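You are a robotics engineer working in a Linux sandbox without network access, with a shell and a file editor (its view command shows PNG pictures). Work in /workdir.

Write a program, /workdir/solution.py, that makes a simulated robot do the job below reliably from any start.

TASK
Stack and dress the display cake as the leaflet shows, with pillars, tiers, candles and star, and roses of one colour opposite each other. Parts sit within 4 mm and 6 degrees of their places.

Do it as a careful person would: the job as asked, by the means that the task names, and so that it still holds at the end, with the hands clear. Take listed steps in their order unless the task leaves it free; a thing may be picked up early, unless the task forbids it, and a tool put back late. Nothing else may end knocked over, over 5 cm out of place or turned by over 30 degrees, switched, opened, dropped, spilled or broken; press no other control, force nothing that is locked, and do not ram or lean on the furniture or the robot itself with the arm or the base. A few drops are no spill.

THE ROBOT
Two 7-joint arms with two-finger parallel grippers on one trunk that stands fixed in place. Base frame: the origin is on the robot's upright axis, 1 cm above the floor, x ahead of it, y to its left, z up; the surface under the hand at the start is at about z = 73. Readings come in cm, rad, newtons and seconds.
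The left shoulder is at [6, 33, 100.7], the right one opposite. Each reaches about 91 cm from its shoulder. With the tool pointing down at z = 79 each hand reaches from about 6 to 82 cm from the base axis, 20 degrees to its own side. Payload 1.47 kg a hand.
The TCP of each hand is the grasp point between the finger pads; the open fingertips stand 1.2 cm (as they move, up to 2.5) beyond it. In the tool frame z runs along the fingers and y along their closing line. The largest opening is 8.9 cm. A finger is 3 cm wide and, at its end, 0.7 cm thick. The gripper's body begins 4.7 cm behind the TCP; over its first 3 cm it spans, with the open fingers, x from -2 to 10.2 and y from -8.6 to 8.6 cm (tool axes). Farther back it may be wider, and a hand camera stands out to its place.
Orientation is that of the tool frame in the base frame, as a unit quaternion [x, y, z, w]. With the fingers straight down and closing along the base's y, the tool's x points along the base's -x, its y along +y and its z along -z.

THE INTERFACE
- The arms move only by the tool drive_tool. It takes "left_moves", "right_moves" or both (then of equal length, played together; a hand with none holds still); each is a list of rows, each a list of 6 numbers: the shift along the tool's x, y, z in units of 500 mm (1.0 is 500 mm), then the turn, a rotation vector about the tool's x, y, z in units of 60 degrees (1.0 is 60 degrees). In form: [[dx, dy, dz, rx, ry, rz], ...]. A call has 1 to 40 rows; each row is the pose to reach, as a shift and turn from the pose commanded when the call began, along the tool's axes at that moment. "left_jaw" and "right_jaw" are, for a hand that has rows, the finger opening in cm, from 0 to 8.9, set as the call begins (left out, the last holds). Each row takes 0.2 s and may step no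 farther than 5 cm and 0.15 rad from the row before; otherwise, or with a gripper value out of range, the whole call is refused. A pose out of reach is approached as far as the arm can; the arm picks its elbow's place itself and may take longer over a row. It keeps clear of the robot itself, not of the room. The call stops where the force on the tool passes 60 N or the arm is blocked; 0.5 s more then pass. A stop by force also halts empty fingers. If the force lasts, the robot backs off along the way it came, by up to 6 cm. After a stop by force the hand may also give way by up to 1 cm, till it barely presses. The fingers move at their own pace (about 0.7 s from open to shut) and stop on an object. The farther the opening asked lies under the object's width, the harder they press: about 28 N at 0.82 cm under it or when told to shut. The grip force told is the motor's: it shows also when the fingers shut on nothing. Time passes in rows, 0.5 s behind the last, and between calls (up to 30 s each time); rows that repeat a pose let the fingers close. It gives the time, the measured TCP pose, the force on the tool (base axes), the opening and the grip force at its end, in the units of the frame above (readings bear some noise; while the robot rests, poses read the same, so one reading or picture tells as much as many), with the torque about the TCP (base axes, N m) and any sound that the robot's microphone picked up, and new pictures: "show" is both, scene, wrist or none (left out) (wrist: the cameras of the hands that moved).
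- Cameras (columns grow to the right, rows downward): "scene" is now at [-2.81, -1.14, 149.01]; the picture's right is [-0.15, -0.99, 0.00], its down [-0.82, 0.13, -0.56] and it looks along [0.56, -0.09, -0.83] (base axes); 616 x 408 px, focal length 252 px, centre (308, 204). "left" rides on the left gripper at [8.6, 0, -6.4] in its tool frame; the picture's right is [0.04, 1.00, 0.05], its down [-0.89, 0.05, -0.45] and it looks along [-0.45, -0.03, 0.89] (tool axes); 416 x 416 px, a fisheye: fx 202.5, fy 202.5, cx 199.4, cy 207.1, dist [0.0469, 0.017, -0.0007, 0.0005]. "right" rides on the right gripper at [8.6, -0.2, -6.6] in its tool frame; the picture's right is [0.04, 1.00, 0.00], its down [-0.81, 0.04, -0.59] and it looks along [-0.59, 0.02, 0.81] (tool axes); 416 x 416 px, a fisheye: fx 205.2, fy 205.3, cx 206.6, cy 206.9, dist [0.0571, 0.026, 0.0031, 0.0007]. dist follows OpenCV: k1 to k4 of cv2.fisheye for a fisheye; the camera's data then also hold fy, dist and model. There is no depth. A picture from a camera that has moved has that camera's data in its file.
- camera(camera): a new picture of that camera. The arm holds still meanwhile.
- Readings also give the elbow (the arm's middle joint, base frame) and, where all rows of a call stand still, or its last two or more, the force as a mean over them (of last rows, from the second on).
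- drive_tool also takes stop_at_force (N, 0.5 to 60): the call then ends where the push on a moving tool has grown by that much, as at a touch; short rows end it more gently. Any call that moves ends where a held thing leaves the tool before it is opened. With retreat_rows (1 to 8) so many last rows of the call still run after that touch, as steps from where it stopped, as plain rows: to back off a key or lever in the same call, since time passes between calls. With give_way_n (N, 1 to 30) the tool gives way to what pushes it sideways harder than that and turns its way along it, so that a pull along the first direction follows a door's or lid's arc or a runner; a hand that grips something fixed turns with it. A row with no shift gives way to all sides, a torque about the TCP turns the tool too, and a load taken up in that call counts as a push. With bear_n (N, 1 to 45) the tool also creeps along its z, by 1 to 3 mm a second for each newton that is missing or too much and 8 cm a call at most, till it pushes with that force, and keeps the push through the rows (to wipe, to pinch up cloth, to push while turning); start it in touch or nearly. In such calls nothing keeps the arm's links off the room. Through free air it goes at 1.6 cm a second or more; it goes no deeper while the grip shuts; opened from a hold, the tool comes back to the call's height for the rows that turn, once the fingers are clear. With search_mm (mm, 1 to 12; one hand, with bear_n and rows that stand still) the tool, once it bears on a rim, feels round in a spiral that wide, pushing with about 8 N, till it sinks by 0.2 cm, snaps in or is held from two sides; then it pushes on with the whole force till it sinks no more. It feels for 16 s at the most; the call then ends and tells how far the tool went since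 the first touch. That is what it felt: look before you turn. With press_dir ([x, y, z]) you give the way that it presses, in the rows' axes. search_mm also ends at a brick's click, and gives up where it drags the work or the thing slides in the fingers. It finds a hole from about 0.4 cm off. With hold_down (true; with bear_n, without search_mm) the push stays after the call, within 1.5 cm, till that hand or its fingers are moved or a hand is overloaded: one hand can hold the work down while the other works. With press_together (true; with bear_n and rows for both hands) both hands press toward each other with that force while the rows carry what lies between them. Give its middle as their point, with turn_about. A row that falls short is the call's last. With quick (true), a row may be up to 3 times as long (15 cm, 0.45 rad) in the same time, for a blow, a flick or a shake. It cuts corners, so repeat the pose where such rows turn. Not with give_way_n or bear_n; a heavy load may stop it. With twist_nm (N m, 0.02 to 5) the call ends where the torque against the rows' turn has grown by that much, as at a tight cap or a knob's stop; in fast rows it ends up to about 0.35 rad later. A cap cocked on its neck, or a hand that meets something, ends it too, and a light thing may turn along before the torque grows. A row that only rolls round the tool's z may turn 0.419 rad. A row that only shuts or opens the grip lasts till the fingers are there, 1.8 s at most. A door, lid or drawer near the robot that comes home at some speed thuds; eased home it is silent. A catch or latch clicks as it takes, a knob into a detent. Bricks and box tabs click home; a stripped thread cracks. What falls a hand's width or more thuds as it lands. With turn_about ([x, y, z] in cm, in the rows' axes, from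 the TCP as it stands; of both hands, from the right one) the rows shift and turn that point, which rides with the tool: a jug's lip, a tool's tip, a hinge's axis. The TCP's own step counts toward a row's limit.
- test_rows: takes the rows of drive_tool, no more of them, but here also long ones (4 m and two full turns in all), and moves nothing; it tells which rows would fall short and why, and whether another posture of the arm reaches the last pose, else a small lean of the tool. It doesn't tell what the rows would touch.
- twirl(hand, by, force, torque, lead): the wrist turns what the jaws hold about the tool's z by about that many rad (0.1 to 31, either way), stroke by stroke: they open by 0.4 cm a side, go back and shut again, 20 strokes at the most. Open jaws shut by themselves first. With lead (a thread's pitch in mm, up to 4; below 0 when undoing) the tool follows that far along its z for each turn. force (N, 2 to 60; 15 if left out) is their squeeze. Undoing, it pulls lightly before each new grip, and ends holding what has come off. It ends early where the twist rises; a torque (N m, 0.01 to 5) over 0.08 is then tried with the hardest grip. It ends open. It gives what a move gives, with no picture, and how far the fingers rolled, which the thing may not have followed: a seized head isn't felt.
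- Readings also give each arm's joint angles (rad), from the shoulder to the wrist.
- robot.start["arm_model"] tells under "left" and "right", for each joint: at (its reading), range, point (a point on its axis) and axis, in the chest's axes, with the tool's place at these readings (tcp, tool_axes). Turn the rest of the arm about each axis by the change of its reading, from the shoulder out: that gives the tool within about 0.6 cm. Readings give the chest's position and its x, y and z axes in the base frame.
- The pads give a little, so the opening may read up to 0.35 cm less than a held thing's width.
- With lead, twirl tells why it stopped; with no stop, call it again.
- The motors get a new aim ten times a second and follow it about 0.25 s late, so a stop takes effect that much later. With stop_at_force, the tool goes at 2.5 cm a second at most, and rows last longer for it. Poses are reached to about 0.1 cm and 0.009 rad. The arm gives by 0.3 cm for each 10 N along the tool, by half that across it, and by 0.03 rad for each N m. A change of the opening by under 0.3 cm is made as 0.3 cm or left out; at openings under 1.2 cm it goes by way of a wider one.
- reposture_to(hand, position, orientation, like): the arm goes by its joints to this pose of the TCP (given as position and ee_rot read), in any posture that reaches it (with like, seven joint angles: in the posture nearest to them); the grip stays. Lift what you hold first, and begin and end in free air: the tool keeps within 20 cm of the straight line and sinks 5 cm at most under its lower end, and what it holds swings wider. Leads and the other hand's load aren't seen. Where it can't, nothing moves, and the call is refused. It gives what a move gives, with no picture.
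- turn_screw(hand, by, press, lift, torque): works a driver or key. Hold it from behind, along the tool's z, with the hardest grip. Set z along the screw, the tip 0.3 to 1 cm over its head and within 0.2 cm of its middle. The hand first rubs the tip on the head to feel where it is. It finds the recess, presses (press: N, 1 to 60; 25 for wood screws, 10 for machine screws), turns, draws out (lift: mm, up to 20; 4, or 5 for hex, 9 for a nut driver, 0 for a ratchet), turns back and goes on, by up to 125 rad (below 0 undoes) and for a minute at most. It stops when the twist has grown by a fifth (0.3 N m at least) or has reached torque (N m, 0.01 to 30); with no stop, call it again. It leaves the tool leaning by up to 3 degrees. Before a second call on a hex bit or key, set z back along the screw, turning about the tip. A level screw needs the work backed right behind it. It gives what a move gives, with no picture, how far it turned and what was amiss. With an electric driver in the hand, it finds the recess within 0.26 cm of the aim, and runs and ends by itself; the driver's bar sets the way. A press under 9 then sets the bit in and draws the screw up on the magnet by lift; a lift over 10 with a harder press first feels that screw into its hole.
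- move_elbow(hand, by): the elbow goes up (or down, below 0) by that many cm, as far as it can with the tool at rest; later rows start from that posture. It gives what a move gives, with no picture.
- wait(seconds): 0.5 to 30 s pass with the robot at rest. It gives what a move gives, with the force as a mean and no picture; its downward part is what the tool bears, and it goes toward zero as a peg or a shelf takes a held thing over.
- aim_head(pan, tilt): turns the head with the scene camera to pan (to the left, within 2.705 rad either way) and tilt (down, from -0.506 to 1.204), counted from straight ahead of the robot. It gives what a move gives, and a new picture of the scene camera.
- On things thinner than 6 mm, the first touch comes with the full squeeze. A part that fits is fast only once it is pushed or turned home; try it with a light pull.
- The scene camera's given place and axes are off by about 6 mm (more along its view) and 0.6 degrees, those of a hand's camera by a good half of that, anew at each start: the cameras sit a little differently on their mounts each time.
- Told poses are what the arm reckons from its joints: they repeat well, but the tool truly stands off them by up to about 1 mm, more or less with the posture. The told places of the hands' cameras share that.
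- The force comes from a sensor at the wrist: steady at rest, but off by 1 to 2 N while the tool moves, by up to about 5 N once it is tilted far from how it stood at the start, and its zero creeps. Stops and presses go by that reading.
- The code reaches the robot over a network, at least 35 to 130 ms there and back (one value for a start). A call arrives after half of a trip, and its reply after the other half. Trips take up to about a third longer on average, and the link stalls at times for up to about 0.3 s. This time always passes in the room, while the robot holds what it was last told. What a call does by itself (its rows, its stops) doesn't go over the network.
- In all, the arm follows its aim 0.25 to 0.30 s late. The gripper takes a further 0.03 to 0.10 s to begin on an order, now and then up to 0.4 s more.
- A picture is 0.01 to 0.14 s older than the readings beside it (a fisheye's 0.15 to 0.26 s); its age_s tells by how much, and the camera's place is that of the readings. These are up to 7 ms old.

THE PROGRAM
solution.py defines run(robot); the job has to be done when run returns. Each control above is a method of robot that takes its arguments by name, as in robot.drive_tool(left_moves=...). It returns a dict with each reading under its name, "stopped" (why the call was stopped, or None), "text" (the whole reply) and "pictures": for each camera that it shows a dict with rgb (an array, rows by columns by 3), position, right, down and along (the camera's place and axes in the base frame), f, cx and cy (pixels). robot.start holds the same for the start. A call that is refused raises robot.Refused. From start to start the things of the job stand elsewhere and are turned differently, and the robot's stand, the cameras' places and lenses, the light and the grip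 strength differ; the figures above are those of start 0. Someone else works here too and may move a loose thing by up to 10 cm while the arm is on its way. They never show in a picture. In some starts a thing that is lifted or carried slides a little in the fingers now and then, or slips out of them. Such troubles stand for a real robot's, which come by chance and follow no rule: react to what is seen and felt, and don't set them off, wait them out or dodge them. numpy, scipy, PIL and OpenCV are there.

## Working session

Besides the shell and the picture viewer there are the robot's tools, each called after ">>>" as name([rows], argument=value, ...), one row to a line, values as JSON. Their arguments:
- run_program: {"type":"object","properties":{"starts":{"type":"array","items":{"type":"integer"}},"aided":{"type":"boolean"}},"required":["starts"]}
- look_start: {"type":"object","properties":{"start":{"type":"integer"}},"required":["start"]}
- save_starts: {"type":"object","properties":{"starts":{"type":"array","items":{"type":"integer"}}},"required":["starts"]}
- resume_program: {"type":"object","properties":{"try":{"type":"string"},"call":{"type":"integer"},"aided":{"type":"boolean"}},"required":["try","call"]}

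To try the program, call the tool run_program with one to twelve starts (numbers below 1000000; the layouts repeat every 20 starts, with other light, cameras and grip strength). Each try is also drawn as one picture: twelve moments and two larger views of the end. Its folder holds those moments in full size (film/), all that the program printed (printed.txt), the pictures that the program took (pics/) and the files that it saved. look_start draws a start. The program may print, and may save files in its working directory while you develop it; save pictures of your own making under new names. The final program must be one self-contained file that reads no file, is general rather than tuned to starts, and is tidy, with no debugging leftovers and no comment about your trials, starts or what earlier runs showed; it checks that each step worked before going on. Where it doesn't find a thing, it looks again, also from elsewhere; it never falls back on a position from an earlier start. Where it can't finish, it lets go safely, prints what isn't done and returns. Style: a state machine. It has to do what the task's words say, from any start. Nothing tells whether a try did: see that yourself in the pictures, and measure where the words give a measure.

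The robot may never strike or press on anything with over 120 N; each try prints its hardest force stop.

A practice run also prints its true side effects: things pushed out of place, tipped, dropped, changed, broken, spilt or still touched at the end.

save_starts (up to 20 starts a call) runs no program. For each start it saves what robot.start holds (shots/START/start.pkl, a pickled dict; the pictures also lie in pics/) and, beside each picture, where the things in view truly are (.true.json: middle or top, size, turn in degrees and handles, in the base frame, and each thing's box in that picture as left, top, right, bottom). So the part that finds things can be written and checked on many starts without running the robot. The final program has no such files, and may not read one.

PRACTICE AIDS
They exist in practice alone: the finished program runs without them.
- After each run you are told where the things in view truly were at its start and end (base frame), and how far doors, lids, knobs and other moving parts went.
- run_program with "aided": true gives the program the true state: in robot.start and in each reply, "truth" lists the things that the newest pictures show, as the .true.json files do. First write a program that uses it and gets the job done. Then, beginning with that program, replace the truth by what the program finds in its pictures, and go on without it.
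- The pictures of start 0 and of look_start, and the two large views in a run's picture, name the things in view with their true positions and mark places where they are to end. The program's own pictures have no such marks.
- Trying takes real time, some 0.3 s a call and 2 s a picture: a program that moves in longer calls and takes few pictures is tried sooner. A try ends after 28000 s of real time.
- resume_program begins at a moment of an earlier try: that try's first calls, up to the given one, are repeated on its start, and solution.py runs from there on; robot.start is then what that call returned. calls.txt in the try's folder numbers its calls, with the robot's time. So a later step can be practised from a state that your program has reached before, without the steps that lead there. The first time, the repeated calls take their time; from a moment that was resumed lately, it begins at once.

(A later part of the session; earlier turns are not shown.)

```bash
cd /workdir && cat src/50_plan.py
```

```text
# ---------------------------------------------------------------------------------- planning

STAND_OFF = 7.0     # how far behind a grip the hand looks at the part
UPRIGHT = 25        # degrees of lean beyond which a part counts as fallen
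HOVER = 1.6         # how far over its seat a part's foot is aimed


def crowding(centres, radii, obstacles, margin=0.0):
    """For each set of balls a cost that grows as it nears the obstacles; infinite if it touches."""
    cost = np.zeros(len(centres))
    for obstacle in obstacles:
        free = ((obstacle.distance(centres) - 1.15 * radii - 0.05 - margin) / (0.6 + 0.7 * radii)).min(1)
        cost += np.where(free < 0, np.inf, 10 * np.maximum(1 - free, 0) ** 2)
    return cost


def opening_for(part, grip):
    """The opening that clears the part, also if it lies along the closing line or slips along."""
    askew = 2 * abs(grip[2, 1]) * part.shape.grip
    return min(max(part.shape.width + 1.6, askew + 1) + 3 * np.sqrt(part.speed), WIDE_OPEN)


def free_drop(shape, grip):
    """How far over its seat a part with a peg must be let go from this grip, lest the fingertips touch the cake."""
    tips = np.vstack([hand_balls(shape.width + 0.5)[:4] * (1, side, 1, 1) for side in (-1, 1)])
    lowest = (apply(grip, tips[:, :3])[:, 2] - tips[:, 3]).min()
    return 0 if shape.soft else max(shape.peg + 0.15 - lowest, 0)


def grip_on(shape, pitch, offset, bite):
    """The tool's pose in the part's frame: tipped about the closing line, off the pads' middle by
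    offset, and with the fingertips that far (bite) beyond the point that they take."""
    return shift(z=shape.grip) @ turn("y", -pitch) @ DOWNWARD @ shift(offset, 0, bite - fingertip(shape.width))


def grips_for(part):
    """Grips on a part as (cost, tool's pose in the part's frame), the best first."""
    shape, options = part.shape, []
    if lean(part.pose) > UPRIGHT:
        for pitch, offset, bite in itertools.product((-140, *span(120, 15)), span(1, 0.5), (1.5, 1.1, 0.8, 0.5, 0.3)):
            if -45 <= lean(part.pose) - abs(pitch) <= 65:
                cost = abs(pitch) / 12 + 2 * (pitch < 0) + 4 * offset ** 2 + 2.5 / bite
                options.append((cost, grip_on(shape, pitch, offset, bite)))
    else:
        for pitch, offset, shallow in itertools.product(span(45, 15), span(0.7, 0.7), (0, 0.6)):
            sine, cosine = np.sin(np.radians(pitch)), np.cos(np.radians(pitch))
            bite = (shape.grip - shape.tips - shallow - 1.3 * abs(sine) + offset * sine) / cosine
            if shape.name in ROSES:
                bite = max(bite, 0.8 - shallow / 2)
            if bite > 0.4:
                cost = abs(pitch) / 8 + (pitch / 20) ** 2 + 2 * (pitch < 0) + 4 * abs(offset) + 20 * shallow
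                options.append((cost, grip_on(shape, pitch, offset, bite)))
    return sorted(options, key=lambda option: option[0])


class Planner:
    """Chooses hands, grips and ways that keep clear of everything in the scene."""

    def __init__(self, arms, scene):
        self.arms, self.scene = arms, scene
        self.shunned = []       # (arm, tool pose) of what has been tried in vain

    def other(self, arm):
        return next(each for each in self.arms if each is not arm)

    def obstacles(self, *left_out):
        return [thing for thing in self.scene.things + self.scene.fixtures if thing not in left_out]

    @staticmethod
    def hand_cost(tools, gap, obstacles):
        """The cost of each row of tool poses (rows, steps, 4, 4) for the hand alone."""
        balls = hand_balls(gap)
        centres = apply(tools, balls[:, :3]).reshape(len(tools), -1, 3)
        return crowding(centres, np.tile(balls[:, 3], tools.shape[1]), obstacles)

    @staticmethod
    def arm_cost(arm, tools, cost, obstacles):
        """Adds to each row's finite cost what its worst pose costs the arm."""
        cost, open_rows = cost.copy(), np.isfinite(cost)
        if open_rows.any():
            joints, strain = arm.solve(tools[open_rows].reshape(-1, 4, 4))
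            strain += crowding(*arm.arm_balls(joints), obstacles)
            cost[open_rows] += strain.reshape(-1, tools.shape[1]).max(1)
        return cost

    def stance_costs(self, arms, tools, gap, lift, obstacles):
        """For each arm, the cost of working at each tool pose, with the ways up and back from it."""
        steps = np.stack([tools, tools @ shift(z=-STAND_OFF), shift(z=lift) @ tools,
                          tools @ shift(z=-1.5), tools @ shift(z=-4), shift(z=lift / 2) @ tools], 1)
        cost = np.where(tools[:, 2, 2] < 0.05, 0.5 * (1 + tools[:, 0, 0]), np.inf)
        open_rows = np.isfinite(cost)
        if open_rows.any():
            cost[open_rows] += self.hand_cost(steps[open_rows], gap, obstacles)
        return [self.arm_cost(arm, steps[:, :3], cost + self.reluctance(arm, tools), obstacles) for arm in arms]

    def reluctance(self, arm, tools):
        """A cost for tool poses that are like ones tried in vain."""
        return sum(8.0 * (norm((tools - tool)[:, :3] * (1, 1, 1, 0.1), axis=(1, 2)) < 1.3)
                   for which, tool in self.shunned if which is arm)

    def hover_height(self, part, seat):
        """How far over its seat the part hangs free of its neighbours."""
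        heights = part.shape.peg + HOVER + np.arange(8.0)
        skin = apply(shift(z=heights) @ seat.pose, part.shape.points[::7])
        free = np.min([thing.distance(skin).min(1) for thing in self.obstacles(part)], 0)
        return heights[np.argmax(free > 1.0)]

    def taking_costs(self, arms, part, grips):
        """For each arm, the cost of taking the part with each of some like grips."""
        opening = max((opening_for(part, grip) for grip in grips), default=0)
        return self.stance_costs(arms, part.pose @ grips, opening, part.shape.peg + 1.5, self.obstacles(part))

    def seating_costs(self, arms, part, seat, spins, grip):
        """For each arm, the cost of putting the part in from this grip, at each spin about the seat's axis."""
        shape, drop = part.shape, free_drop(part.shape, grip)
        if drop > shape.peg - shape.entry:
            return np.full((len(arms), len(spins)), np.inf)
        return self.stance_costs(arms, seat.pose @ shift(z=drop + 0.3) @ spins @ grip, shape.width + 1,
                                 self.hover_height(part, seat), self.obstacles(part))

    def choose_grip(self, part, seat):
        """The best (cost, arm, tool's pose in the part's frame) to take the part, and to bring it to the seat if any."""
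        shape, best = part.shape, (np.inf, None, None)
        angles = np.arange(0, 360, 180 if shape.name == "star" else 15)
        spins, matching = turn("z", angles), (angles[:, None] - angles) % (shape.period or 15) == 0
        for cost, grip in grips_for(part):
            if cost + 1 > best[0]:
                break
            level = np.abs((part.pose @ spins @ grip)[:, 2, 1]) < 0.2
            totals = self.taking_costs(self.arms, part, spins[level] @ grip)
            if not np.isfinite(totals).any():
                continue
            if seat:
                gives = self.seating_costs(self.arms, part, seat, spins, grip)
                totals = [take + np.where(matching, give, np.inf).min(1)[level] for take, give in zip(totals, gives)]
            for arm, total in zip(self.arms, totals):
                total += cost + 0.03 * abs(part.middle[1] - arm.pivots[0, 1])
                if total.min() < best[0]:
                    best = (total.min(), arm, spins[level][total.argmin()] @ grip)
        return best

    def choose_pinch(self, rose):
        """The best (cost, arm, tool's pose in the rose's frame) to take its bloom anyhow, out of a tight place."""
        best, upright = (np.inf, None, None), inv(rose.pose) @ shift(*rose.middle - rose.shape.grip * UP)
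        pitch, offset, bite, flip = grid(span(45, 15), span(1, 0.5), (0.8, 0.4), (0, 180))
        pinches = turn("z", flip) @ grip_on(rose.shape, pitch, offset, bite)
        for bearing in range(0, 180, 10):
            grips = upright @ turn("z", bearing) @ pinches
            for arm, total in zip(self.arms, self.taking_costs(self.arms, rose, grips)):
                total += 10 * np.abs(grips[:, 2, 1]) + 4 * offset ** 2 + 2.5 / bite
                if total.min() < best[0]:
                    best = (total.min(), arm, grips[total.argmin()])
        return best

    def choose_errand(self, seats, parts):
        """The (seat, part, arm, grip) to go on with. With no seat, the part has to be laid down anew first."""
        def offers(seat, choice):
            return [(*self.choose_grip(part, seat), seat, part) for part in choice if not seat or part.shape is seat.shape]

        fallen = [part for part in parts if lean(part.pose) > UPRIGHT and any(seat.shape is part.shape for seat in seats)]
        pinches = ([(*self.choose_pinch(part), None, part)] for part in fallen if part.shape.name in ROSES)
        for options in itertools.chain((offers(seat, fallen) for seat in (*seats, None)),
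                                       (offers(seat, parts) for seat in seats), pinches):
            cost, arm, grip, seat, part = min(options, key=lambda option: option[0], default=[np.inf] * 5)
            if np.isfinite(cost):
                return seat, part, arm, grip
        raise NoWay(f"no hand can bring the {seats[0].shape.name} to its seat")

    def choose_spin(self, arm, seat):
        """The turn about its seat's axis in which the held part is best put in."""
        part = arm.load
        spins = turn("z", np.arange(0, 360, part.shape.period or 5))
        tools = seat.pose @ spins @ inv(part.local)
        cost, = self.seating_costs([arm], part, seat, spins, inv(part.local))
        cost += 0.4 * norm(rotation_vector(inv(arm.pose) @ tools), axis=1)
        mouth = apply(seat.pose, (part.shape.peg + 0.3) * UP[None])
        cost += [2.0 * any(thing.hides(mouth, eye)[0] for thing in self.scene.others(part))
                 for eye, in apply(tools, HAND_EYE[None])]
        if not np.isfinite(cost.min()):
            raise NoWay(f"no room to put the {part.shape.name} in")
        return spins[cost.argmin()]

    def choose_rest(self, arm):
        """The tool's pose that sets the held part down on a free spot of the table, as near as may be to how it rests."""
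        part, obstacles = arm.load, self.obstacles(arm.load)
        spin, tilt = grid(np.arange(0, 360, 30), span(65, 5))
        tools = turn("z", spin) @ turn("y", tilt) @ DOWNWARD
        tools = inv(shift(*(tools @ part.local @ shift(z=part.shape.height / 2))[:, :3, 3].T)) @ tools
        balls = hand_balls(part.shape.width + 1)
        part_low = apply(tools @ part.local, part.shape.points)[..., 2].min(1) - part.shape.profile[0, 1]
        hand_low = (apply(tools, balls[:, :3])[..., 2] - 1.3 * balls[:, 3]).min(1)
        tools = shift(z=0.1 - np.minimum(part_low, hand_low)) @ tools
        unrest = 0.5 * np.abs(lean(tools @ part.local) - part.shape.rest) + 6 * np.maximum(part_low - hand_low, 0)
        tools, unrest = (each[unrest < unrest.min() + 8] for each in (tools, unrest))
        for spot in self.scene.free_spots()[:30]:
            cost, = self.stance_costs([arm], shift(*spot) @ tools, part.shape.width + 1, 2 * HOVER, obstacles)
            if np.isfinite(cost).any():
                return shift(*spot) @ tools[np.argmin(cost + unrest)]
        raise NoWay(f"no room to set the {part.shape.name} down")

    def choose_showing(self, arm):
        """A pose from which the other hand looks level at the held part, and poses that turn the part before it."""
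        other, obstacles, side = self.other(arm), self.obstacles(arm.load), np.sign(arm.pivots[0, 1])
        x, y, z, bearing = grid((30, 37, 44), side * np.array([6, 13, 20]), (28, 35, 42), (45, 60, 75))
        spots = shift(x, y, self.scene.level + z) @ turn("z", side * bearing)
        watches = spots @ turn("y", 90) @ turn("z", 180) @ shift(-HAND_EYE[0] - 3, 0, -7)
        tools = spots[:, None] @ turn("z", np.arange(0, 360, 60)) @ DOWNWARD
        joints, cost = other.solve(watches)
        cost += crowding(*other.balls(joints, WIDE_OPEN), obstacles, 2.0)
        joints, strain = arm.solve(tools.reshape(-1, 4, 4))
        cost += np.minimum(strain + crowding(*arm.arm_balls(joints), obstacles), 20).reshape(len(spots), -1).mean(1)
        best = np.argmin(cost)
        if cost[best] > 15:
            raise NoWay(f"no room to show the {arm.load.shape.name} to the other hand")
        return watches[best], tools[best, np.argsort(joints[:, 6].reshape(len(spots), -1)[best])]

    def viewpoints(self, arm, point, aims):
        """Tool poses, turned unlike each other, that have the point at these places in the tool frame."""
        ahead, aside, spin = grid((-15, 0, 15, 30, 45), span(22, 22), np.arange(0, 360, 30))
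        turned = shift(*point) @ turn("x", aside) @ turn("y", -ahead) @ turn("z", spin) @ DOWNWARD
        chosen, novelty = [], np.full(len(turned), 3.0)
        for aim in aims:
            tools = turned @ inv(shift(*aim))
            joints, cost = arm.solve(tools)
            cost += crowding(*arm.balls(joints, WIDE_OPEN), self.obstacles() + [self.other(arm)], 1.5)
            cost += np.hypot(ahead, aside) / 20 + 0.5 * tools[:, 0, 0] - 5 * novelty
            pick = np.argmin(cost)
            if np.isfinite(cost[pick]):
                chosen.append((joints[pick, 6], tools[pick]))
                novelty = np.minimum(novelty, norm(turned - turned[pick], axis=1) @ (1, 0, 1.5, 0))
        return [tool for _, tool in sorted(chosen, key=lambda choice: choice[0])]

    def route(self, arm, goal):
        """Poses and postures that lead to the goal over what stands between, no higher than need be."""
        def climb(end, height, pull):
            """Stops on the way from an end up to that height, drawn in toward the shoulder by a share (pull)."""
            rise = max(height - end[2, 3], 0)
            upward = [shift(z=min(rise, 7) if pull else rise) @ end] if rise > 1 else []
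            return upward + [shift(*(pull * (arm.pivots[0] - end[:3, 3])[:2]), rise) @ end] * bool(pull)

        obstacles = self.obstacles(arm.load) + [self.other(arm)]
        here, gap, best = arm.pose, arm.read("finger_gap"), (np.inf, None)
        for over, pull in itertools.product(np.arange(0, 44, 4), (0, 0.12, 0.25)):
            height, detour = min(here[2, 3], goal[2, 3]) + over, 0.2 * over + 15 * pull
            if detour > best[0]:
                continue
            stops = np.array(climb(here, height, pull) + climb(goal, height, pull)[::-1] + [goal])
            joints, strain = arm.solve(stops)
            stops, joints = (each[np.r_[np.isfinite(strain[:-1]), True]] for each in (stops, joints))
            postures = np.vstack([arm.read("joint angles"), joints])
            path = np.vstack([np.linspace(a, b, 3 + int(np.abs((b - a) * (30, 30, 30, 30, 20, 20, 8)).max()))
                              for a, b in zip(postures, postures[1:])])
            centres, radii = arm.balls(path, gap)
            free = np.array([(obstacle.distance(centres) - radii).min(1) for obstacle in obstacles])
            wanted = np.minimum(np.minimum(free[:, 0], free[:, -1]), 2.5) - 0.1
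            short = np.maximum(wanted - free.min(1), 0)
            if (short <= np.maximum(0.5 * wanted, 0.1)).all() and detour + 5 * short.sum() < best[0]:
                best = (detour + 5 * short.sum(), list(zip(stops, joints)))
        if best[1] is None:
            raise NoWay(f"no clear way for the {arm.side} hand")
        return best[1]

    def travel(self, arm, goal):
        try:
            for stop, joints in self.route(arm, goal) if norm(goal - arm.commanded) > 0.01 else []:
                arm.swing(stop, joints)
        except NoWay:
            self.shunned.append((arm, goal))
            raise

    def park(self, arm, *ways):
        """Take the hand to its own side, from where its camera overlooks the table.

        It goes high up if the other hand is near that place, or is bound for a point that is.
        """
        x, y, z = arm.pivots[0]
        goal = shift(x + 24, y + 3, z + 7) @ turn("z", -30 * np.sign(y)) @ DOWNWARD
        if any(norm(point[:2] - goal[:2, 3]) < 24 for point in (*ways, self.other(arm).pose[:3, 3])):
            goal = shift(z=28) @ goal
        self.travel(arm, goal)
```

```bash
cd /workdir && cat src/60_job.py
```

```text
# --------------------------------------------------------------------------------------- job

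CALIBRATION_AIMS = ((3, 0, 7), (7, 6, 10), (3, 0, 8.5), (7, -6, 10), (-1, 0, 16), (12, 0, 14), (2, 0, 7.5))
TOUCH = 3.5         # N at which a move toward the cake or a part is stopped
PATIENCE = 12       # troubles with one part after which the job is given up
STILL = 0.04        # cm a second under which a fallen rose counts as lying still
WAY_TIME, GRASP_TIME = 12.0, 5.8     # seconds that the hand takes to get over a part, and from there to take it
IN_PLACE = 0.3      # how far from its seat a part may be seen and count as home


@dataclass(eq=False)
class Seat:
    """The place of one part on the cake, and the part once it is there."""
    step: int
    shape: Shape
    under: "Seat"
    local: np.ndarray
    part: Thing = None

    @property
    def pose(self):
        return (self.under.part or self.under).pose @ self.local

    def suits(self, where):
        """Whether a part at this pose is home."""
        error = inv(self.pose) @ where
        return norm(error[:3, 3]) < IN_PLACE and lean(error) < 6


def lay_out(cake, shapes, roses, angle):
    """The seats in the leaflet's order. The star and the first roses line up at the angle on the cake."""
    def in_hole(step, name, under, index):
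        centre, _ = under.shape.holes[index]
        return Seat(step, shapes[name], under, shift(*(centre - shapes[name].peg * UP)) @ turn("z", angle))

    bottom = Seat(1, cake.shape, None, None, cake)
    seats = [in_hole(2, roses[(index + angle // 90) % 2], bottom, index) for index in range(4)]
    seats += [in_hole(3, "pillar", bottom, index) for index in range(4, 8)]
    rise = seats[-1].local[2, 3] + shapes["pillar"].deck - shapes["middle tier"].peg
    middle = Seat(4, shapes["middle tier"], bottom, shift(z=rise))
    top = Seat(5, shapes["top tier"], middle, shift(z=middle.shape.deck))
    return seats + [middle, top, *(in_hole(6, "candle", middle, index) for index in range(4)), in_hole(7, "star", top, 0)]


def probe_offsets(spacing, count=33):
    """Places at which to feel for a hole, as shifts along and across the hand's view; the likeliest first."""
    along, across = grid(span(5, 1), span(3, 1))
    x, y = spacing * (along + across % 2 / 2), spacing * across * np.sqrt(0.75)
    return list(shift(x, y)[np.argsort(np.hypot(x, 1.7 * y), kind="stable")[:count]])


class State(Enum):
    OVERVIEW = auto()
    SURVEY = auto()
    CHOOSE = auto()
    INSPECT = auto()
    PURSUE = auto()
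    SEARCH = auto()
    LOCATE = auto()
    GRASP = auto()
    EXAMINE = auto()
    CARRY = auto()
    AIM = auto()
    INSERT = auto()
    RELEASE = auto()
    VERIFY = auto()
    SET_DOWN = auto()
    RECOVER = auto()
    FINISH = auto()
    DONE = auto()


class Job:
    """The state machine. Each state is a method that does one step and gives the next state."""

    def __init__(self, robot):
        self.link = Link(robot)
        self.arms = [Arm(self.link, side) for side in ("left", "right")]
        self.head = Camera("scene", np.eye(4), np.ones(3))
        self.scene = Scene([arm.pivots[1] for arm in self.arms])
        self.planner = Planner(self.arms, self.scene)
        self.seats = []
        self.troubles = 0               # since the last part went home
        self.inspected = 2              # the leaflet's step before which the cake was last found in order
        self.last_known = None          # where to begin looking for a lost part
        self.seat = self.part = self.grip = self.spin = self.held_view = self.probes = None

    def run(self):
        state = State.OVERVIEW
        while state is not State.DONE:
            state = self.step(state)

    def step(self, state):
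        try:
            return getattr(self, state.name.lower())()
        except Trouble as trouble:
            print(f"{state.name.lower()}: {trouble}")
            self.troubles += 1
            return State.RECOVER if self.troubles < PATIENCE else State.FINISH

    # Helpers of the states.

    def views_of(self, arm, point, aims):
        """Pictures of a point from those viewpoints that the hand can get to."""
        self.planner.park(self.planner.other(arm), point)
        views = []
        for tool in self.planner.viewpoints(arm, point, aims):
            with suppress(NoWay):
                self.planner.travel(arm, tool)
                if not arm.load:
                    arm.set_jaw(WIDE_OPEN)
                views.append(arm.look())
        return views

    def table_views(self, arm):
        """Pictures of this hand's side of the table; from other places after each trouble."""
        x, y, _ = self.scene.cake.middle
        side, sway = np.sign(arm.pivots[0, 1]), min(self.troubles, 3) * ring(2, 5)[2 * self.troubles % 5]
        spots = [(x + ahead, y - 4 + side * aside, self.scene.level) for ahead, aside in ((12, 26), (-3, 30), (-16, 20))]
        return [view for spot in spots for view in self.views_of(arm, spot + sway, [(1, 0, 20)])]

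    def close_views(self, point):
        """Some pictures of a point from unlike sides, and from as near as there is room."""
        views = []
        for distance, arm in itertools.product((10, 18), self.arms[::1 if point[1] > 0 else -1]):
            if len(views) < 3:
                views += self.views_of(arm, point, [(2, 0, distance)] * 4)
        return views

    def glance(self, shape, point, distance):
        """Where a picture from over the point shows a fallen rose; None if it does not."""
        for self.arm in (self.arm, self.planner.other(self.arm)):
            for view in self.views_of(self.arm, point, [(3, 0, distance)]):
                return self.scene.glimpse(shape, view, point, distance + PUSH)
        return None

    def foresee(self, rose, seconds):
        """From two pictures, set how fast a fallen rose slips along and where it will lie in so many seconds."""
        spots, times = [rose.middle], []
        for _ in range(2):
            self.arm.pause()
            view = self.arm.look()
            times.append(self.link.reading["clock"] - view.age)
            spots.append(self.scene.glimpse(rose.shape, view, spots[-1], PUSH))
            if spots[-1] is None:
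                raise Trouble(f"the {rose.shape.name} is out of sight")
        self.last_known, drift = spots[2], (spots[2] - spots[1]) / (times[1] - times[0])
        rose.local = shift(*drift * seconds) @ lying_pose(rose.shape, spots[2], self.scene.level, view)
        rose.speed = norm(drift)

    def lose(self, thing):
        """Strike a thing off the list, so that it is searched for."""
        self.last_known = thing.middle
        self.scene.forget(thing)
        for seat in self.seats:
            if seat.part not in self.scene.things:
                seat.part = None

    def confirm(self, part):
        """Look at the part that is to be taken."""
        if not self.scene.track(part, [self.arm.look()]):
            self.planner.shunned.append((self.arm, self.arm.pose))
            self.lose(part.carrier if part.carrier and part.carrier.shape.name in HOLDERS.values() else part)
            raise Trouble(f"the {part.shape.name} is no longer where it was")

    def settle(self, part, seat, views):
        """List a part as the views show it at a seat: home, or loose and to be taken anew, or not at all."""
        where, score = seated_pose(part, views, self.scene.things)
        if score > SEEN:
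            self.scene.things.append(part)
            if seat.suits(where):
                seat.part = part
            else:
                part.put(where, part.carrier)

    def tool_over_seat(self, height):
        return self.seat.pose @ shift(z=height) @ self.spin @ inv(self.part.local)

    def hover(self):
        return self.tool_over_seat(self.planner.hover_height(self.part, self.seat))

    def let_go(self, where, carrier):
        arm, part = self.arm, self.arm.load
        arm.set_jaw(part.shape.width + 1)
        part.put(where, carrier)
        arm.load, arm.way_out = None, arm.pose @ shift(z=-STAND_OFF)
        arm.back_out()

    # The states.

    def overview(self):
        """Find the cake, the leaflet and the wall from afar."""
        for arm in self.arms:
            arm.camera = Camera(arm.side, np.eye(4), np.ones(3))
            arm.tuck_in()
            self.planner.park(arm)
        self.link.call("aim_head", pan=-0.15 + 0.1 * wrapped(self.troubles, 3), tilt=0.92)
        self.scene.outline_room([arm.look() for arm in self.arms] + [self.link.look(self.head)])
        return State.SURVEY

    def survey(self):
        """Calibrate on the cake, list the parts and read the leaflet."""
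        scene, views = self.scene, []
        for arm in self.arms:
            views += self.views_of(arm, scene.cake.middle, CALIBRATION_AIMS) + self.table_views(arm)
        scene.measure(views)
        scene.take_stock(scene.missing(), views)
        roses = read_leaflet(scene.leaflet, views, scene.things)
        across = 90 * round((90 - heading(scene.cake.pose)) / 90)
        self.seats = lay_out(scene.cake, scene.shapes, roses, across)
        return State.CHOOSE

    def choose(self):
        """Pick the next seat, and the part, hand and grip for it."""
        if self.scene.missing():
            return State.PURSUE if set(self.scene.missing()) <= set(ROSES) and self.last_known is not None else State.SEARCH
        self.scene.close_list()
        vacant = [seat for seat in self.seats if seat.part is None]
        step = vacant[0].step if vacant else self.seats[-1].step + 1
        if vacant:
            seats = sorted((seat for seat in vacant if seat.step == step), key=lambda seat: -seat.pose[0, 3])
            loose = self.scene.others(*(seat.part for seat in self.seats))
            self.seat, self.part, self.arm, self.grip = self.planner.choose_errand(seats, loose)
        if step != self.inspected:
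            self.inspected = step
            return State.INSPECT
        return State.LOCATE if vacant else State.FINISH

    def inspect(self):
        """Look the cake over: where it stands, and that it still bears all that was put on."""
        scene, arm = self.scene, self.arm
        tiers = [scene.cake] + [seat.part for seat in self.seats if seat.part and seat.shape.soft]
        views = self.views_of(arm, tiers[-1].middle, [(3, 0, 10)] * 2) if not arm.load else []
        views += self.views_of(arm, tiers[-1].middle, [(2, 0, 18)] * (4 - len(views)))
        scene.follow_cake(views)
        for part in [seat.part for seat in self.seats if seat.part]:
            if part in tiers:
                scene.track(part, views)
            if absent(part, views, scene.others(part)):
                self.lose(part)
                raise Trouble(f"the {part.shape.name} is not in its seat")
        return State.CARRY if arm.load else State.CHOOSE

    def pursue(self):
        """Go after a lost rose at once, for on its side it may be slipping away along the table."""
        scene, spot = self.scene, self.last_known
        shape = scene.shapes[scene.missing()[0]]
        for distance in (22, 8):
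            spot = self.glance(shape, spot, distance)
            if spot is None:
                return State.SEARCH
        rose = Thing(shape, shift(*spot))
        self.foresee(rose, WAY_TIME + GRASP_TIME)
        if rose.speed < STILL:
            return State.CHOOSE if scene.pick_out(shape.name, spot, self.close_views(spot)) else State.SEARCH
        scene.things.append(rose)
        scene.close_list()
        seats = [seat for seat in self.seats if seat.shape is shape and not seat.part]
        self.seat, self.part, self.arm, self.grip = self.planner.choose_errand(seats, [rose])
        return State.LOCATE

    def search(self):
        """Look for what is missing: in a seat, standing as at the start, or anyhow. Roses topple easily."""
        scene, views = self.scene, []
        near = scene.cake.middle if self.last_known is None else self.last_known
        for arm in self.arms:
            views += self.views_of(arm, near, [(2, 0, 16)] * 2) + self.views_of(arm, scene.cake.middle, [(2, 0, 26)] * 2)
            views += self.table_views(arm)
        scene.follow_cake(views)
        for seat in self.seats:
            if seat.under.part and not seat.part and seat.shape.name in scene.missing():
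                part = Thing(seat.shape, seat.local, seat.under.part)
                if seated_pose(part, views, scene.things)[1] > SEEN:
                    self.settle(part, seat, self.close_views(part.middle))
        scene.take_stock([name for name in scene.missing() if name not in ROSES], views)
        for name in [] if set(scene.missing()) & set(HOLDERS.values()) else scene.missing():
            spots = scene.suspects(name, views, near)[:4]
            if spots and not any(scene.pick_out(name, spot, self.close_views(spot)) for spot in spots):
                self.last_known = spots[0]
        if scene.missing():
            self.troubles += 3
            raise Trouble(f"not found: {', '.join(scene.missing())}")
        return State.CHOOSE

    def locate(self):
        """Bring the hand over the part and see just where that is."""
        arm, part, planner = self.arm, self.part, self.planner
        tool = part.pose @ self.grip @ shift(z=-STAND_OFF)
        planner.park(planner.other(arm), tool[:3, 3])
        arm.set_jaw(min(opening_for(part, self.grip), arm.read("finger_gap")))
        planner.travel(arm, tool)
        arm.set_jaw(opening_for(part, self.grip))
        if not part.speed:
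            self.confirm(part)
            return State.GRASP
        self.foresee(part, GRASP_TIME)
        if not np.isfinite(planner.taking_costs([arm], part, self.grip[None])).all():
            raise NoWay(f"no room to take the {part.shape.name}")
        return State.GRASP

    def grasp(self):
        """Go down, centre the fingers on the part, take it and lift it."""
        arm, part, shape = self.arm, self.part, self.part.shape
        arm.way_out = part.pose @ self.grip @ shift(z=-STAND_OFF)
        arm.glide(arm.way_out)
        if arm.glide(part.pose @ self.grip, 2.5, stop_at_force=2 * TOUCH):
            self.planner.shunned.append((arm, arm.pose))
            raise Trouble(f"the hand met something on its way to the {shape.name}")
        if not part.speed:
            self.confirm(part)
            arm.glide(part.pose @ self.grip, 1.0)
        arm.set_jaw(shape.width - shape.squeeze)
        if not arm.holds(shape):
            self.planner.shunned.append((arm, arm.pose))
            raise Trouble(f"the fingers missed the {shape.name}")
        part.put(part.pose, arm)
        part.speed, arm.load, arm.way_out = 0.0, part, shift(z=shape.peg + 1.5) @ arm.pose
        self.held_view, self.probes = arm.look(), probe_offsets(shape.catch)
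        arm.back_out()
        if not self.seat:
            return State.SET_DOWN
        return State.EXAMINE if lean(part.pose) > UPRIGHT else State.CARRY

    def examine(self):
        """Turn the part before the other hand's camera, to see how it sits in the fingers."""
        arm, other, part = self.arm, self.planner.other(self.arm), self.part
        watch, tools = self.planner.choose_showing(arm)
        self.planner.park(other)
        self.planner.travel(arm, tools[0])
        self.planner.travel(other, watch)
        views = []
        for tool in tools:
            with suppress(NoWay):
                self.planner.travel(arm, tool)
                views.append(arm.cover(other.look()))
                views[-1].told = inv(arm.pose) @ views[-1].told
        self.planner.park(other)
        local, score = shown_pose(part, views)
        if score < SEEN or not arm.holds(part.shape):
            raise Trouble(f"the {part.shape.name} is not to be seen in the fingers")
        if norm((local - part.local)[:3, 3]) > 0.25:
            self.probes = probe_offsets(part.shape.catch, len(self.probes))
        part.local = local
        return State.CARRY

    def carry(self):
        """Bring the part over its seat."""
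        self.spin = self.planner.choose_spin(self.arm, self.seat)
        self.planner.park(self.planner.other(self.arm), self.hover()[:3, 3])
        self.planner.travel(self.arm, self.hover())
        return State.AIM

    def aim(self):
        """See just where the seat is, and whether the part has slid in the fingers."""
        arm, part, base = self.arm, self.part, self.seat.under.part
        view = arm.look()
        if not arm.holds(part.shape):
            raise Trouble(f"the {part.shape.name} has left the fingers")
        known = base.local
        if not self.scene.track(base, [view]):
            self.inspected = None
            raise Trouble(f"the {base.shape.name} is no longer where it was")
        if (part.shape.soft or unit(view.eye - base.middle)[2] < 0.5) and norm(base.local - known) < 0.6:
            base.local = known          # a view past a tier, or a grazing one, cannot tell finer
        before, self.held_view = self.held_view, view
        if not unmoved(part, before, view):
            self.troubles += 1
            return State.EXAMINE
        if not part.shape.soft:
            part.put(trimmed_pose(part, view, self.scene.others(part)), arm)
        return State.INSERT

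    def insert(self):
        """Lower the part into its seat by touch; where it meets the rim, try a little beside."""
        arm, part, shape = self.arm, self.part, self.part.shape
        drop = free_drop(shape, inv(part.local))
        offset = pad_frame(part) @ self.probes.pop(0) @ inv(pad_frame(part))
        arm.way_out = offset @ self.hover()
        arm.glide(arm.way_out, 3.0)
        legs = (shape.peg + 0.35, 1.5), (shape.peg - 0.5, 0.3), (drop + 0.2, 1.0), (drop, 0.3)
        for height, speed in legs:
            if arm.glide(offset @ self.tool_over_seat(max(height, drop)), speed, stop_at_force=TOUCH):
                break
        depth = shape.peg - (inv(self.seat.pose) @ part.pose)[2, 3]
        if depth > min(shape.entry, shape.peg - drop - 0.2) or not arm.holds(shape):
            return State.RELEASE
        arm.back_out()
        if not self.probes:
            raise Trouble(f"the {shape.name} does not go in")
        return State.EXAMINE if depth < -0.3 or len(self.probes) % 10 == 0 else State.AIM

    def release(self):
        self.seat.part = self.part
        self.let_go(self.seat.pose, self.seat.under.part)
        return State.VERIFY

    def verify(self):
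        """See that the part has gone home; in doubt, look from more sides."""
        part, seat = self.part, self.seat
        where, score = seated_pose(part, [self.arm.look()], self.scene.others(part))
        if score < SEEN or not seat.suits(where):
            views = self.close_views(part.middle)
            self.lose(part)
            self.settle(part, seat, views)
        if seat.part is None:
            raise Trouble(f"the {part.shape.name} has not gone home")
        self.troubles, self.planner.shunned = 0, []
        return State.CHOOSE

    def set_down(self):
        """Lay the part on the table, to be taken anew."""
        arm = self.arm
        tool = self.planner.choose_rest(arm)
        self.planner.park(self.planner.other(arm), tool[:3, 3])
        self.planner.travel(arm, shift(z=2 * HOVER) @ tool)
        arm.glide(tool, 1.0, stop_at_force=TOUCH)
        self.let_go(self.part.pose, None)
        self.lose(self.part)
        raise Trouble(f"the {self.part.shape.name} had to be set down")

    def recover(self):
        """Get the hand clear after a trouble, and go on from what it holds."""
        arm = self.arm
        if not self.seats:
            return State.OVERVIEW
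        for rose in [thing for thing in self.scene.things if thing.speed]:
            self.scene.forget(rose)
        if arm.load and not arm.holds(arm.load.shape):
            self.lose(arm.load)
            arm.load = None
        if arm.way_out is not None and not arm.load:
            arm.set_jaw(max(self.part.shape.width + 1, arm.read("finger_gap")))
        arm.back_out()
        if not arm.load:
            return State.CHOOSE
        ready = self.seat and all(seat.part for seat in self.seats if seat.step < self.seat.step)
        if not ready or not self.probes or self.troubles % 4 == 0:
            return State.SET_DOWN
        return State.CARRY if self.inspected else State.INSPECT

    def finish(self):
        """Let go of anything still held, take the hands clear and tell what is not done."""
        with suppress(Trouble):
            self.recover()
        with suppress(Trouble):
            if self.arm.load:
                self.set_down()
        for arm in self.arms:
            with suppress(Trouble):
                self.planner.park(arm)
        vacant = [seat.shape.name for seat in self.seats if seat.part is None] if self.seats else ["the whole job"]
        print("Not done: " + ", ".join(vacant) if vacant else "The cake is stacked and dressed.")
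        return State.DONE


def run(robot):
    Job(robot).run()
```

```bash
cd /workdir && cat src/25_fit.py src/27_find.py
```

```text
# -------------------------------------------------------------------- matching shapes to views

class Outline:
    """The edges of a shape that one view shows, were the shape near a given pose."""

    def __init__(self, shape, where, view, blockers):
        eye, = apply(inv(where), view.eye[None])
        seen = shape.contour(eye)
        seen = seen[view.shows(view.project(apply(where, shape.points[seen])))]
        for blocker in blockers:
            seen = seen[~blocker.hides(apply(where, shape.points[seen]), view.eye)]
        self.view, self.points, self.on_hole = view, shape.points[seen], shape.on_hole[seen]
        self.on_rim = shape.turned & ~self.on_hole
        self.paints, self.polarity = shape.paints[seen].T, shape.polarity[seen]
        across = np.cross(shape.tangents[seen], unit(self.points - eye))
        self.pixel = norm(self.points - eye, axis=1) / view.focal[0]
        self.weights = norm(across, axis=1) / self.pixel * shape.worth[seen]
        self.outward = unit(across) * np.sign((across * shape.outward[seen]).sum(1, keepdims=True))

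    def support(self, poses, slack=0.0):
        """For each pose, the length of outline with the right paint inside and another colour outside."""
        step = self.outward * np.maximum(slack, 1.5 * self.pixel)[:, None]
        deep, inner, outer = (self.view.sample(self.view.project(apply(poses, self.points + way * step)))
                              for way in (-2.3, -1, 1))
        change = np.log((outer + 0.04) / (inner + 0.04))
        contrast = np.where(self.polarity, (self.polarity * change.mean(2)).clip(0) / 0.3, norm(change, axis=2) / 0.25)
        painted = np.maximum(likeness(inner, self.paints), likeness(deep, self.paints) * (not slack))
        return (painted * (1 - np.exp(-contrast ** 2))) @ self.weights

    def match(self, where, reach):
        """Look across each edge, up to reach pixels away, for where the picture has it."""
        pixels = self.view.project(apply(where, self.points))
        self.normals = unit(self.view.project(apply(where, self.points + 0.01 * self.outward)) - pixels)
        steps = span(reach + 2, 0.5)
        trace = self.view.sample(pixels[:, None] + steps[:, None] * self.normals[:, None])
        change = np.gradient(trace, axis=1)
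        slope = np.where(self.polarity, (self.polarity * change.sum(2).T).clip(0), norm(change, axis=2).T).T
        before, here, after = slope[:, 3:-5], slope[:, 4:-4], slope[:, 5:-3]
        clear = here / (here + 0.06 * (trace[:, 4:-4].mean(2) + 0.1))
        merit = clear * (0.15 + likeness(trace[:, 1:-7], self.paints[..., None])) * (here >= np.maximum(before, after))
        best = np.arange(len(pixels)), np.argmax(merit * np.exp(-0.7 * (steps[4:-4] / reach) ** 2), 1)
        offset = steps[4:-4] + 0.25 * (after - before) / np.maximum(2 * here - before - after, 1e-6)
        self.found = pixels + offset[best].clip(-reach, reach)[:, None] * self.normals
        self.trust, self.matched_at = self.weights * merit[best] ** 2, where

    def misfit(self, where):
        """How far the edges lie from where they were matched, with outliers counting little."""
        unspun = where @ turn("z", heading(inv(where) @ self.matched_at))       # rims tell nothing of the spin
        points = np.where(self.on_rim[:, None], apply(unspun, self.points), apply(where, self.points))
        error = ((self.view.project(points) - self.found) * self.normals).sum(1)
        return np.sign(error) * np.sqrt(0.5 * self.trust * np.log1p((error / 0.8) ** 2))


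def outlines(shape, where, views, blockers):
    every = (Outline(shape, where, view, blockers) for view in views)
    return [outline for outline in every if outline.weights.sum() > 10]


def agreement(shape, poses, views, blockers, slack=0.0):
    """For each of some like poses, the share of the shape's outline that the views bear out."""
    seen = outlines(shape, poses[len(poses) // 2], views, blockers)
    total = sum(outline.weights.sum() for outline in seen) + 10
    return sum((outline.support(poses, slack) for outline in seen), np.zeros(len(poses))) / total


def scan(shape, poses, views, blockers, slack):
    return poses[np.argmax(agreement(shape, poses, views, blockers, slack))]


def ranked(shape, groups, views, blockers, slack):
    """The likeliest pose of each group of like poses; the best first."""
    options = []
    for poses in groups:
        seen = outlines(shape, poses[len(poses) // 2], views, blockers)
        merits = sum((each.support(poses, slack) - 0.25 * each.weights.sum() for each in seen), np.zeros(len(poses)))
        options.append((merits.max(), poses[merits.argmax()]))
    return [where for _, where in sorted(options, key=lambda option: -option[0])]


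def fit(shape, where, views, blockers, freedom, pivot=None):
    """Move the shape until its outline lies on the pictures' edges.

    Freedom is how far it may plausibly shift (cm) and turn (rad) in the axes of the pivot.
    """
    pivot = where if pivot is None else pivot
    rest, amounts = inv(pivot) @ where, np.zeros(6)

    def moved(trial):
        return pivot @ twist(trial * freedom) @ rest

    def errors(trial):
        place = moved(trial)
        return np.concatenate([trial] + [outline.misfit(place) for outline in seen])

    for reach in (4, 2.5, 1.5):
        seen = outlines(shape, moved(amounts), views, blockers)
        for outline in seen:
            outline.match(moved(amounts), reach)
        amounts = least_squares(errors, amounts, method="lm", xtol=1e-3, ftol=1e-3).x
    return moved(amounts)


def hole_turn(shape, where, views, blockers):
    """The pose turned about its axis so that the shape's holes lie on the darkest spots."""
    poses = where @ turn("z", span(shape.period / 2, 1))
    centres = apply(poses, np.array([centre for centre, _ in shape.holes]))
    darkness = np.zeros(len(poses))
    for view in views:
        pixels = view.project(centres)
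        seen = view.shows(pixels)
        for blocker in blockers + [Thing(shape, where)]:
            seen &= ~blocker.hides(centres.reshape(-1, 3) + 0.15 * UP, view.eye).reshape(seen.shape)
        light = np.log(view.sample(pixels).mean(2) + 0.04)
        darkness += (seen * (np.median(light, 0) - light).clip(0, 0.7)).sum(1)
    return poses[np.argmax(sum(np.roll(darkness, step) for step in range(-2, 3)))]


def turned_to_fit(shape, where, views, blockers):
    """The pose turned about its axis to where the shape fits the views best."""
    if not shape.period:
        return where
    if shape.holes and not shape.block.any():
        return hole_turn(shape, where, views, blockers)
    offsets = shift(*grid(span(4.2, 0.6), span(4.2, 0.6))) if shape.block.any() else shift([0.0])
    poses = [offsets @ where @ turn("z", angle) for angle in np.arange(0, shape.period, 5)]
    scores = [agreement(shape, alike, views, blockers, 0.05 * shape.radius) for alike in poses]
    return np.vstack(poses)[np.argmax(scores)]


def best_fit(shape, guess, rivals, views, blockers, freedom, pivot=None):
    """The fit from a guess or, if clearly better, from a rival; and how well the views bear it out."""
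    poses = [fit(shape, where, views, blockers, np.array(freedom), pivot) for where in (guess, *rivals)]
    scores = [agreement(shape, where[None], views, blockers)[0] for where in poses]
    best = np.argmax(scores) if max(scores) > scores[0] + 0.03 else 0
    return poses[best], scores[best]


def located(shape, guess, views, blockers, reach):
    """A shape's pose within reach of a guess and at its level, and how well the views bear it out."""
    rival = scan(shape, shift(*grid(span(reach, 0.2), span(reach, 0.2))) @ guess, views, blockers, 0.2)
    freedom = (0.5, 0.5, 0, 0, 0, 0.05 * bool(shape.period or lean(guess) > 10))
    return best_fit(shape, guess, [rival], views, blockers, freedom, shift(*Thing(shape, guess).middle))


def blobs(paint, girth, level, views, centre, reach):
    """Points at a level, near a centre, where the views show a patch of the paint, and how clearly; the best first."""
    cell = min(0.4, girth / 2)
    x, y = np.meshgrid(centre[0] + span(reach + 2 * girth, cell), centre[1] + span(reach + 2 * girth, cell))
    points = np.stack([x, y, np.full(x.shape, level)], -1)
    total, count = np.zeros(x.shape), 0.5
    for view in views:
        pixels = view.project(points)
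        colours, seen = view.sample(pixels), view.shows(pixels)
        total += seen * likeness(colours, PAINTS[paint]) * (colours.max(2) if paint in PALE_PAINTS else 1)
        count += seen
    radii = np.hypot(*np.meshgrid(span(1.5 * girth + 0.5, cell), span(1.5 * girth + 0.5, cell)))
    inside, around = radii < girth, (radii > 1.1 * girth) & (radii < 1.5 * girth + 0.5)
    score = cv2.filter2D(total / count, -1, inside / inside.sum() - around / around.sum())
    peaks = (score >= cv2.dilate(score, inside.astype(np.uint8))) & (score > 0.01)
    peaks &= np.hypot(x - centre[0], y - centre[1]) < reach
    order = np.argsort(-score[peaks])
    return points[peaks][order], score[peaks][order]


def tumbled(shape, spot, views, blockers):
    """The pose of a part that lies anyhow near a spot, and how well the views bear it out."""
    blockers = [thing for thing in blockers if thing.distance(spot[None])[0] < 10]
    step, spins = 0.3 + 0.15 * shape.girth, (0, 45, 90, 135) if shape.name == "star" else (0,)
    across, along = span(0.8 + 0.4 * shape.girth, step), span(0.3 * shape.height, step)
    offsets, to_middle = shift(*grid(across, across, along - shape.body)), shift(z=shape.body)
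    groups = (shift(*spot) @ turn("z", bearing) @ turn("y", tilt) @ turn("z", spin) @ offsets
              for tilt in range(0, 181, 18) for spin in spins
              for bearing in np.linspace(0, 360, int(1 + 22 * np.sin(np.radians(tilt))), endpoint=False))
    freedom, finalists = np.array([0.3, 0.3, 0.3, 0.1, 0.1, 0.3 * (not shape.turned)]), []
    for where in ranked(shape, groups, views, blockers, 0.3)[:6]:
        for angle, way in ((8, 0.3), (4, 0.15)):
            offsets = shift(*grid(span(way, way), span(way, way), span(4 * way, way) - shape.body))
            groups = (where @ to_middle @ turn("x", x) @ turn("y", y) @ offsets
                      for x, y in itertools.product(span(angle, angle), repeat=2))
            where = ranked(shape, groups, views, blockers, way * 0.7)[0]
        finalists.append(fit(shape, where, views, blockers, freedom, where @ to_middle)[None])
    where = ranked(shape, finalists, views, blockers, 0)[0]
    if shape.turned:
        where = where @ turn("z", np.degrees(np.arctan2(where[2, 1], where[2, 0])))
    return where, agreement(shape, where[None], views, blockers)[0]


def lying_pose(shape, spot, level, view):
    """The pose of a rose that lies on its side at that level, from one view."""
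    x, y = grid(spot[0] + span(0.5, 0.25), spot[1] + span(0.5, 0.25))
    bearings, tilts = grid(np.arange(0, 360, 10), ROSE_LEANS)
    attitudes = turn("z", bearings) @ turn("y", tilts) @ shift(z=-shape.body)
    groups = (shift(x, y, level - apply(attitude, shape.points)[:, 2].min()) @ attitude for attitude in attitudes)
    return ranked(shape, groups, [view], [], 0.2)[0]


def unmoved(part, before, after):
    """Whether two views of a hand show the part that it holds in the same place."""
    mask = np.zeros_like(after.usable)
    for low, high in zip(part.shape.profile, part.shape.profile[1:]):
        rims = apply(part.pose, np.vstack([ring(radius, 16, height) for radius, height in (low, high)]))
        cv2.fillConvexPoly(mask, after.hull(rims), 1)
    pixels = np.argwhere(cv2.erode(mask, np.ones((3, 3))) & after.usable)[:, ::-1]
    offsets = np.stack(grid(span(3, 0.5), span(3, 0.5)), 1)

    def relief(view, places):
        slopes = np.gradient(np.log(cv2.GaussianBlur(view.rgb, (0, 0), 1) + 0.05), axis=(0, 1))
        slopes = np.dstack([cv2.remap(slope, places.astype(np.float32), None, cv2.INTER_CUBIC) for slope in slopes])
        return unit((slopes / np.hypot(norm(slopes, axis=2, keepdims=True), 0.06)).reshape(len(places), -1))

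    alike = relief(after, pixels + offsets[:, None]) @ relief(before, pixels[None])[0]
    return alike[len(offsets) // 2] > max(0.42, alike.max() - 0.05)


def pad_frame(part):
    """An upright frame between the pads that hold the part, with y along their closing line."""
    return shift(*(part.pose @ shift(z=part.shape.grip))[:3, 3]) @ turn("z", heading(part.carrier.pose @ turn("z", 90)) - 90)


def trimmed_pose(part, view, blockers):
    """The pose of a held part, corrected along the closing line, which the hand's view shows best."""
    return fit(part.shape, part.pose, [view], blockers, np.array([0, 0.05, 0, 0.01, 0, 0]), pad_frame(part))


def shown_pose(part, views):
    """The pose in the hand of a part that may have slid and tipped between the pads; the views are in the tool frame."""
    shape = part.shape
    pivot = shift(*(part.local @ shift(z=shape.grip))[:3, 3] * (1, 0, 1))
    squash = np.diag([1, part.carrier.read("finger_gap") / shape.width if shape.soft else 1, 1, 1])
    held = squash @ pose(rotation=part.local[:3, :3]) @ shift(z=-shape.grip)
    x, z = grid(span(1.2, 0.3), span(1.5, 0.3))
    groups = (pivot @ shift(x, 0, z) @ turn("y", tilt) @ turn("x", roll) @ held
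              for tilt, roll in itertools.product(span(45, 3), span(shape.wobble, 6)))
    rivals = ranked(shape, groups, views, [], 0.2)[:3]
    freedom = (0.3, 0.1, 0.3, 0.01 + np.radians(shape.wobble) / 2, 0.1, 0)
    where, score = best_fit(shape, pivot @ held, rivals, views, [], freedom, pivot)
    return where @ inv(held) @ inv(squash) @ held, score


def seated_pose(part, views, blockers):
    """Where the views show a part that was put in its seat, and how well they bear it out."""
    shape = part.shape
    where = scan(shape, part.pose @ shift(z=span(shape.peg, 0.1).clip(0)), views, blockers, 0.1)
    where = fit(shape, where, views, blockers, np.array([0.02, 0.02, 0.3, 0.005, 0.005, 0.05 * bool(shape.period)]))
    return where, agreement(shape, where[None], views, blockers)[0]


def absent(part, views, blockers):
    """Whether the views look upon much of the part's place and show next to nothing of it."""
    length = sum(outline.weights.sum() for outline in outlines(part.shape, part.pose, views, blockers))
    poses = part.pose @ shift(*grid(span(0.2, 0.2), span(0.2, 0.2)))
    return length > 100 and agreement(part.shape, poses, views, blockers).max() < SEEN / 3
```

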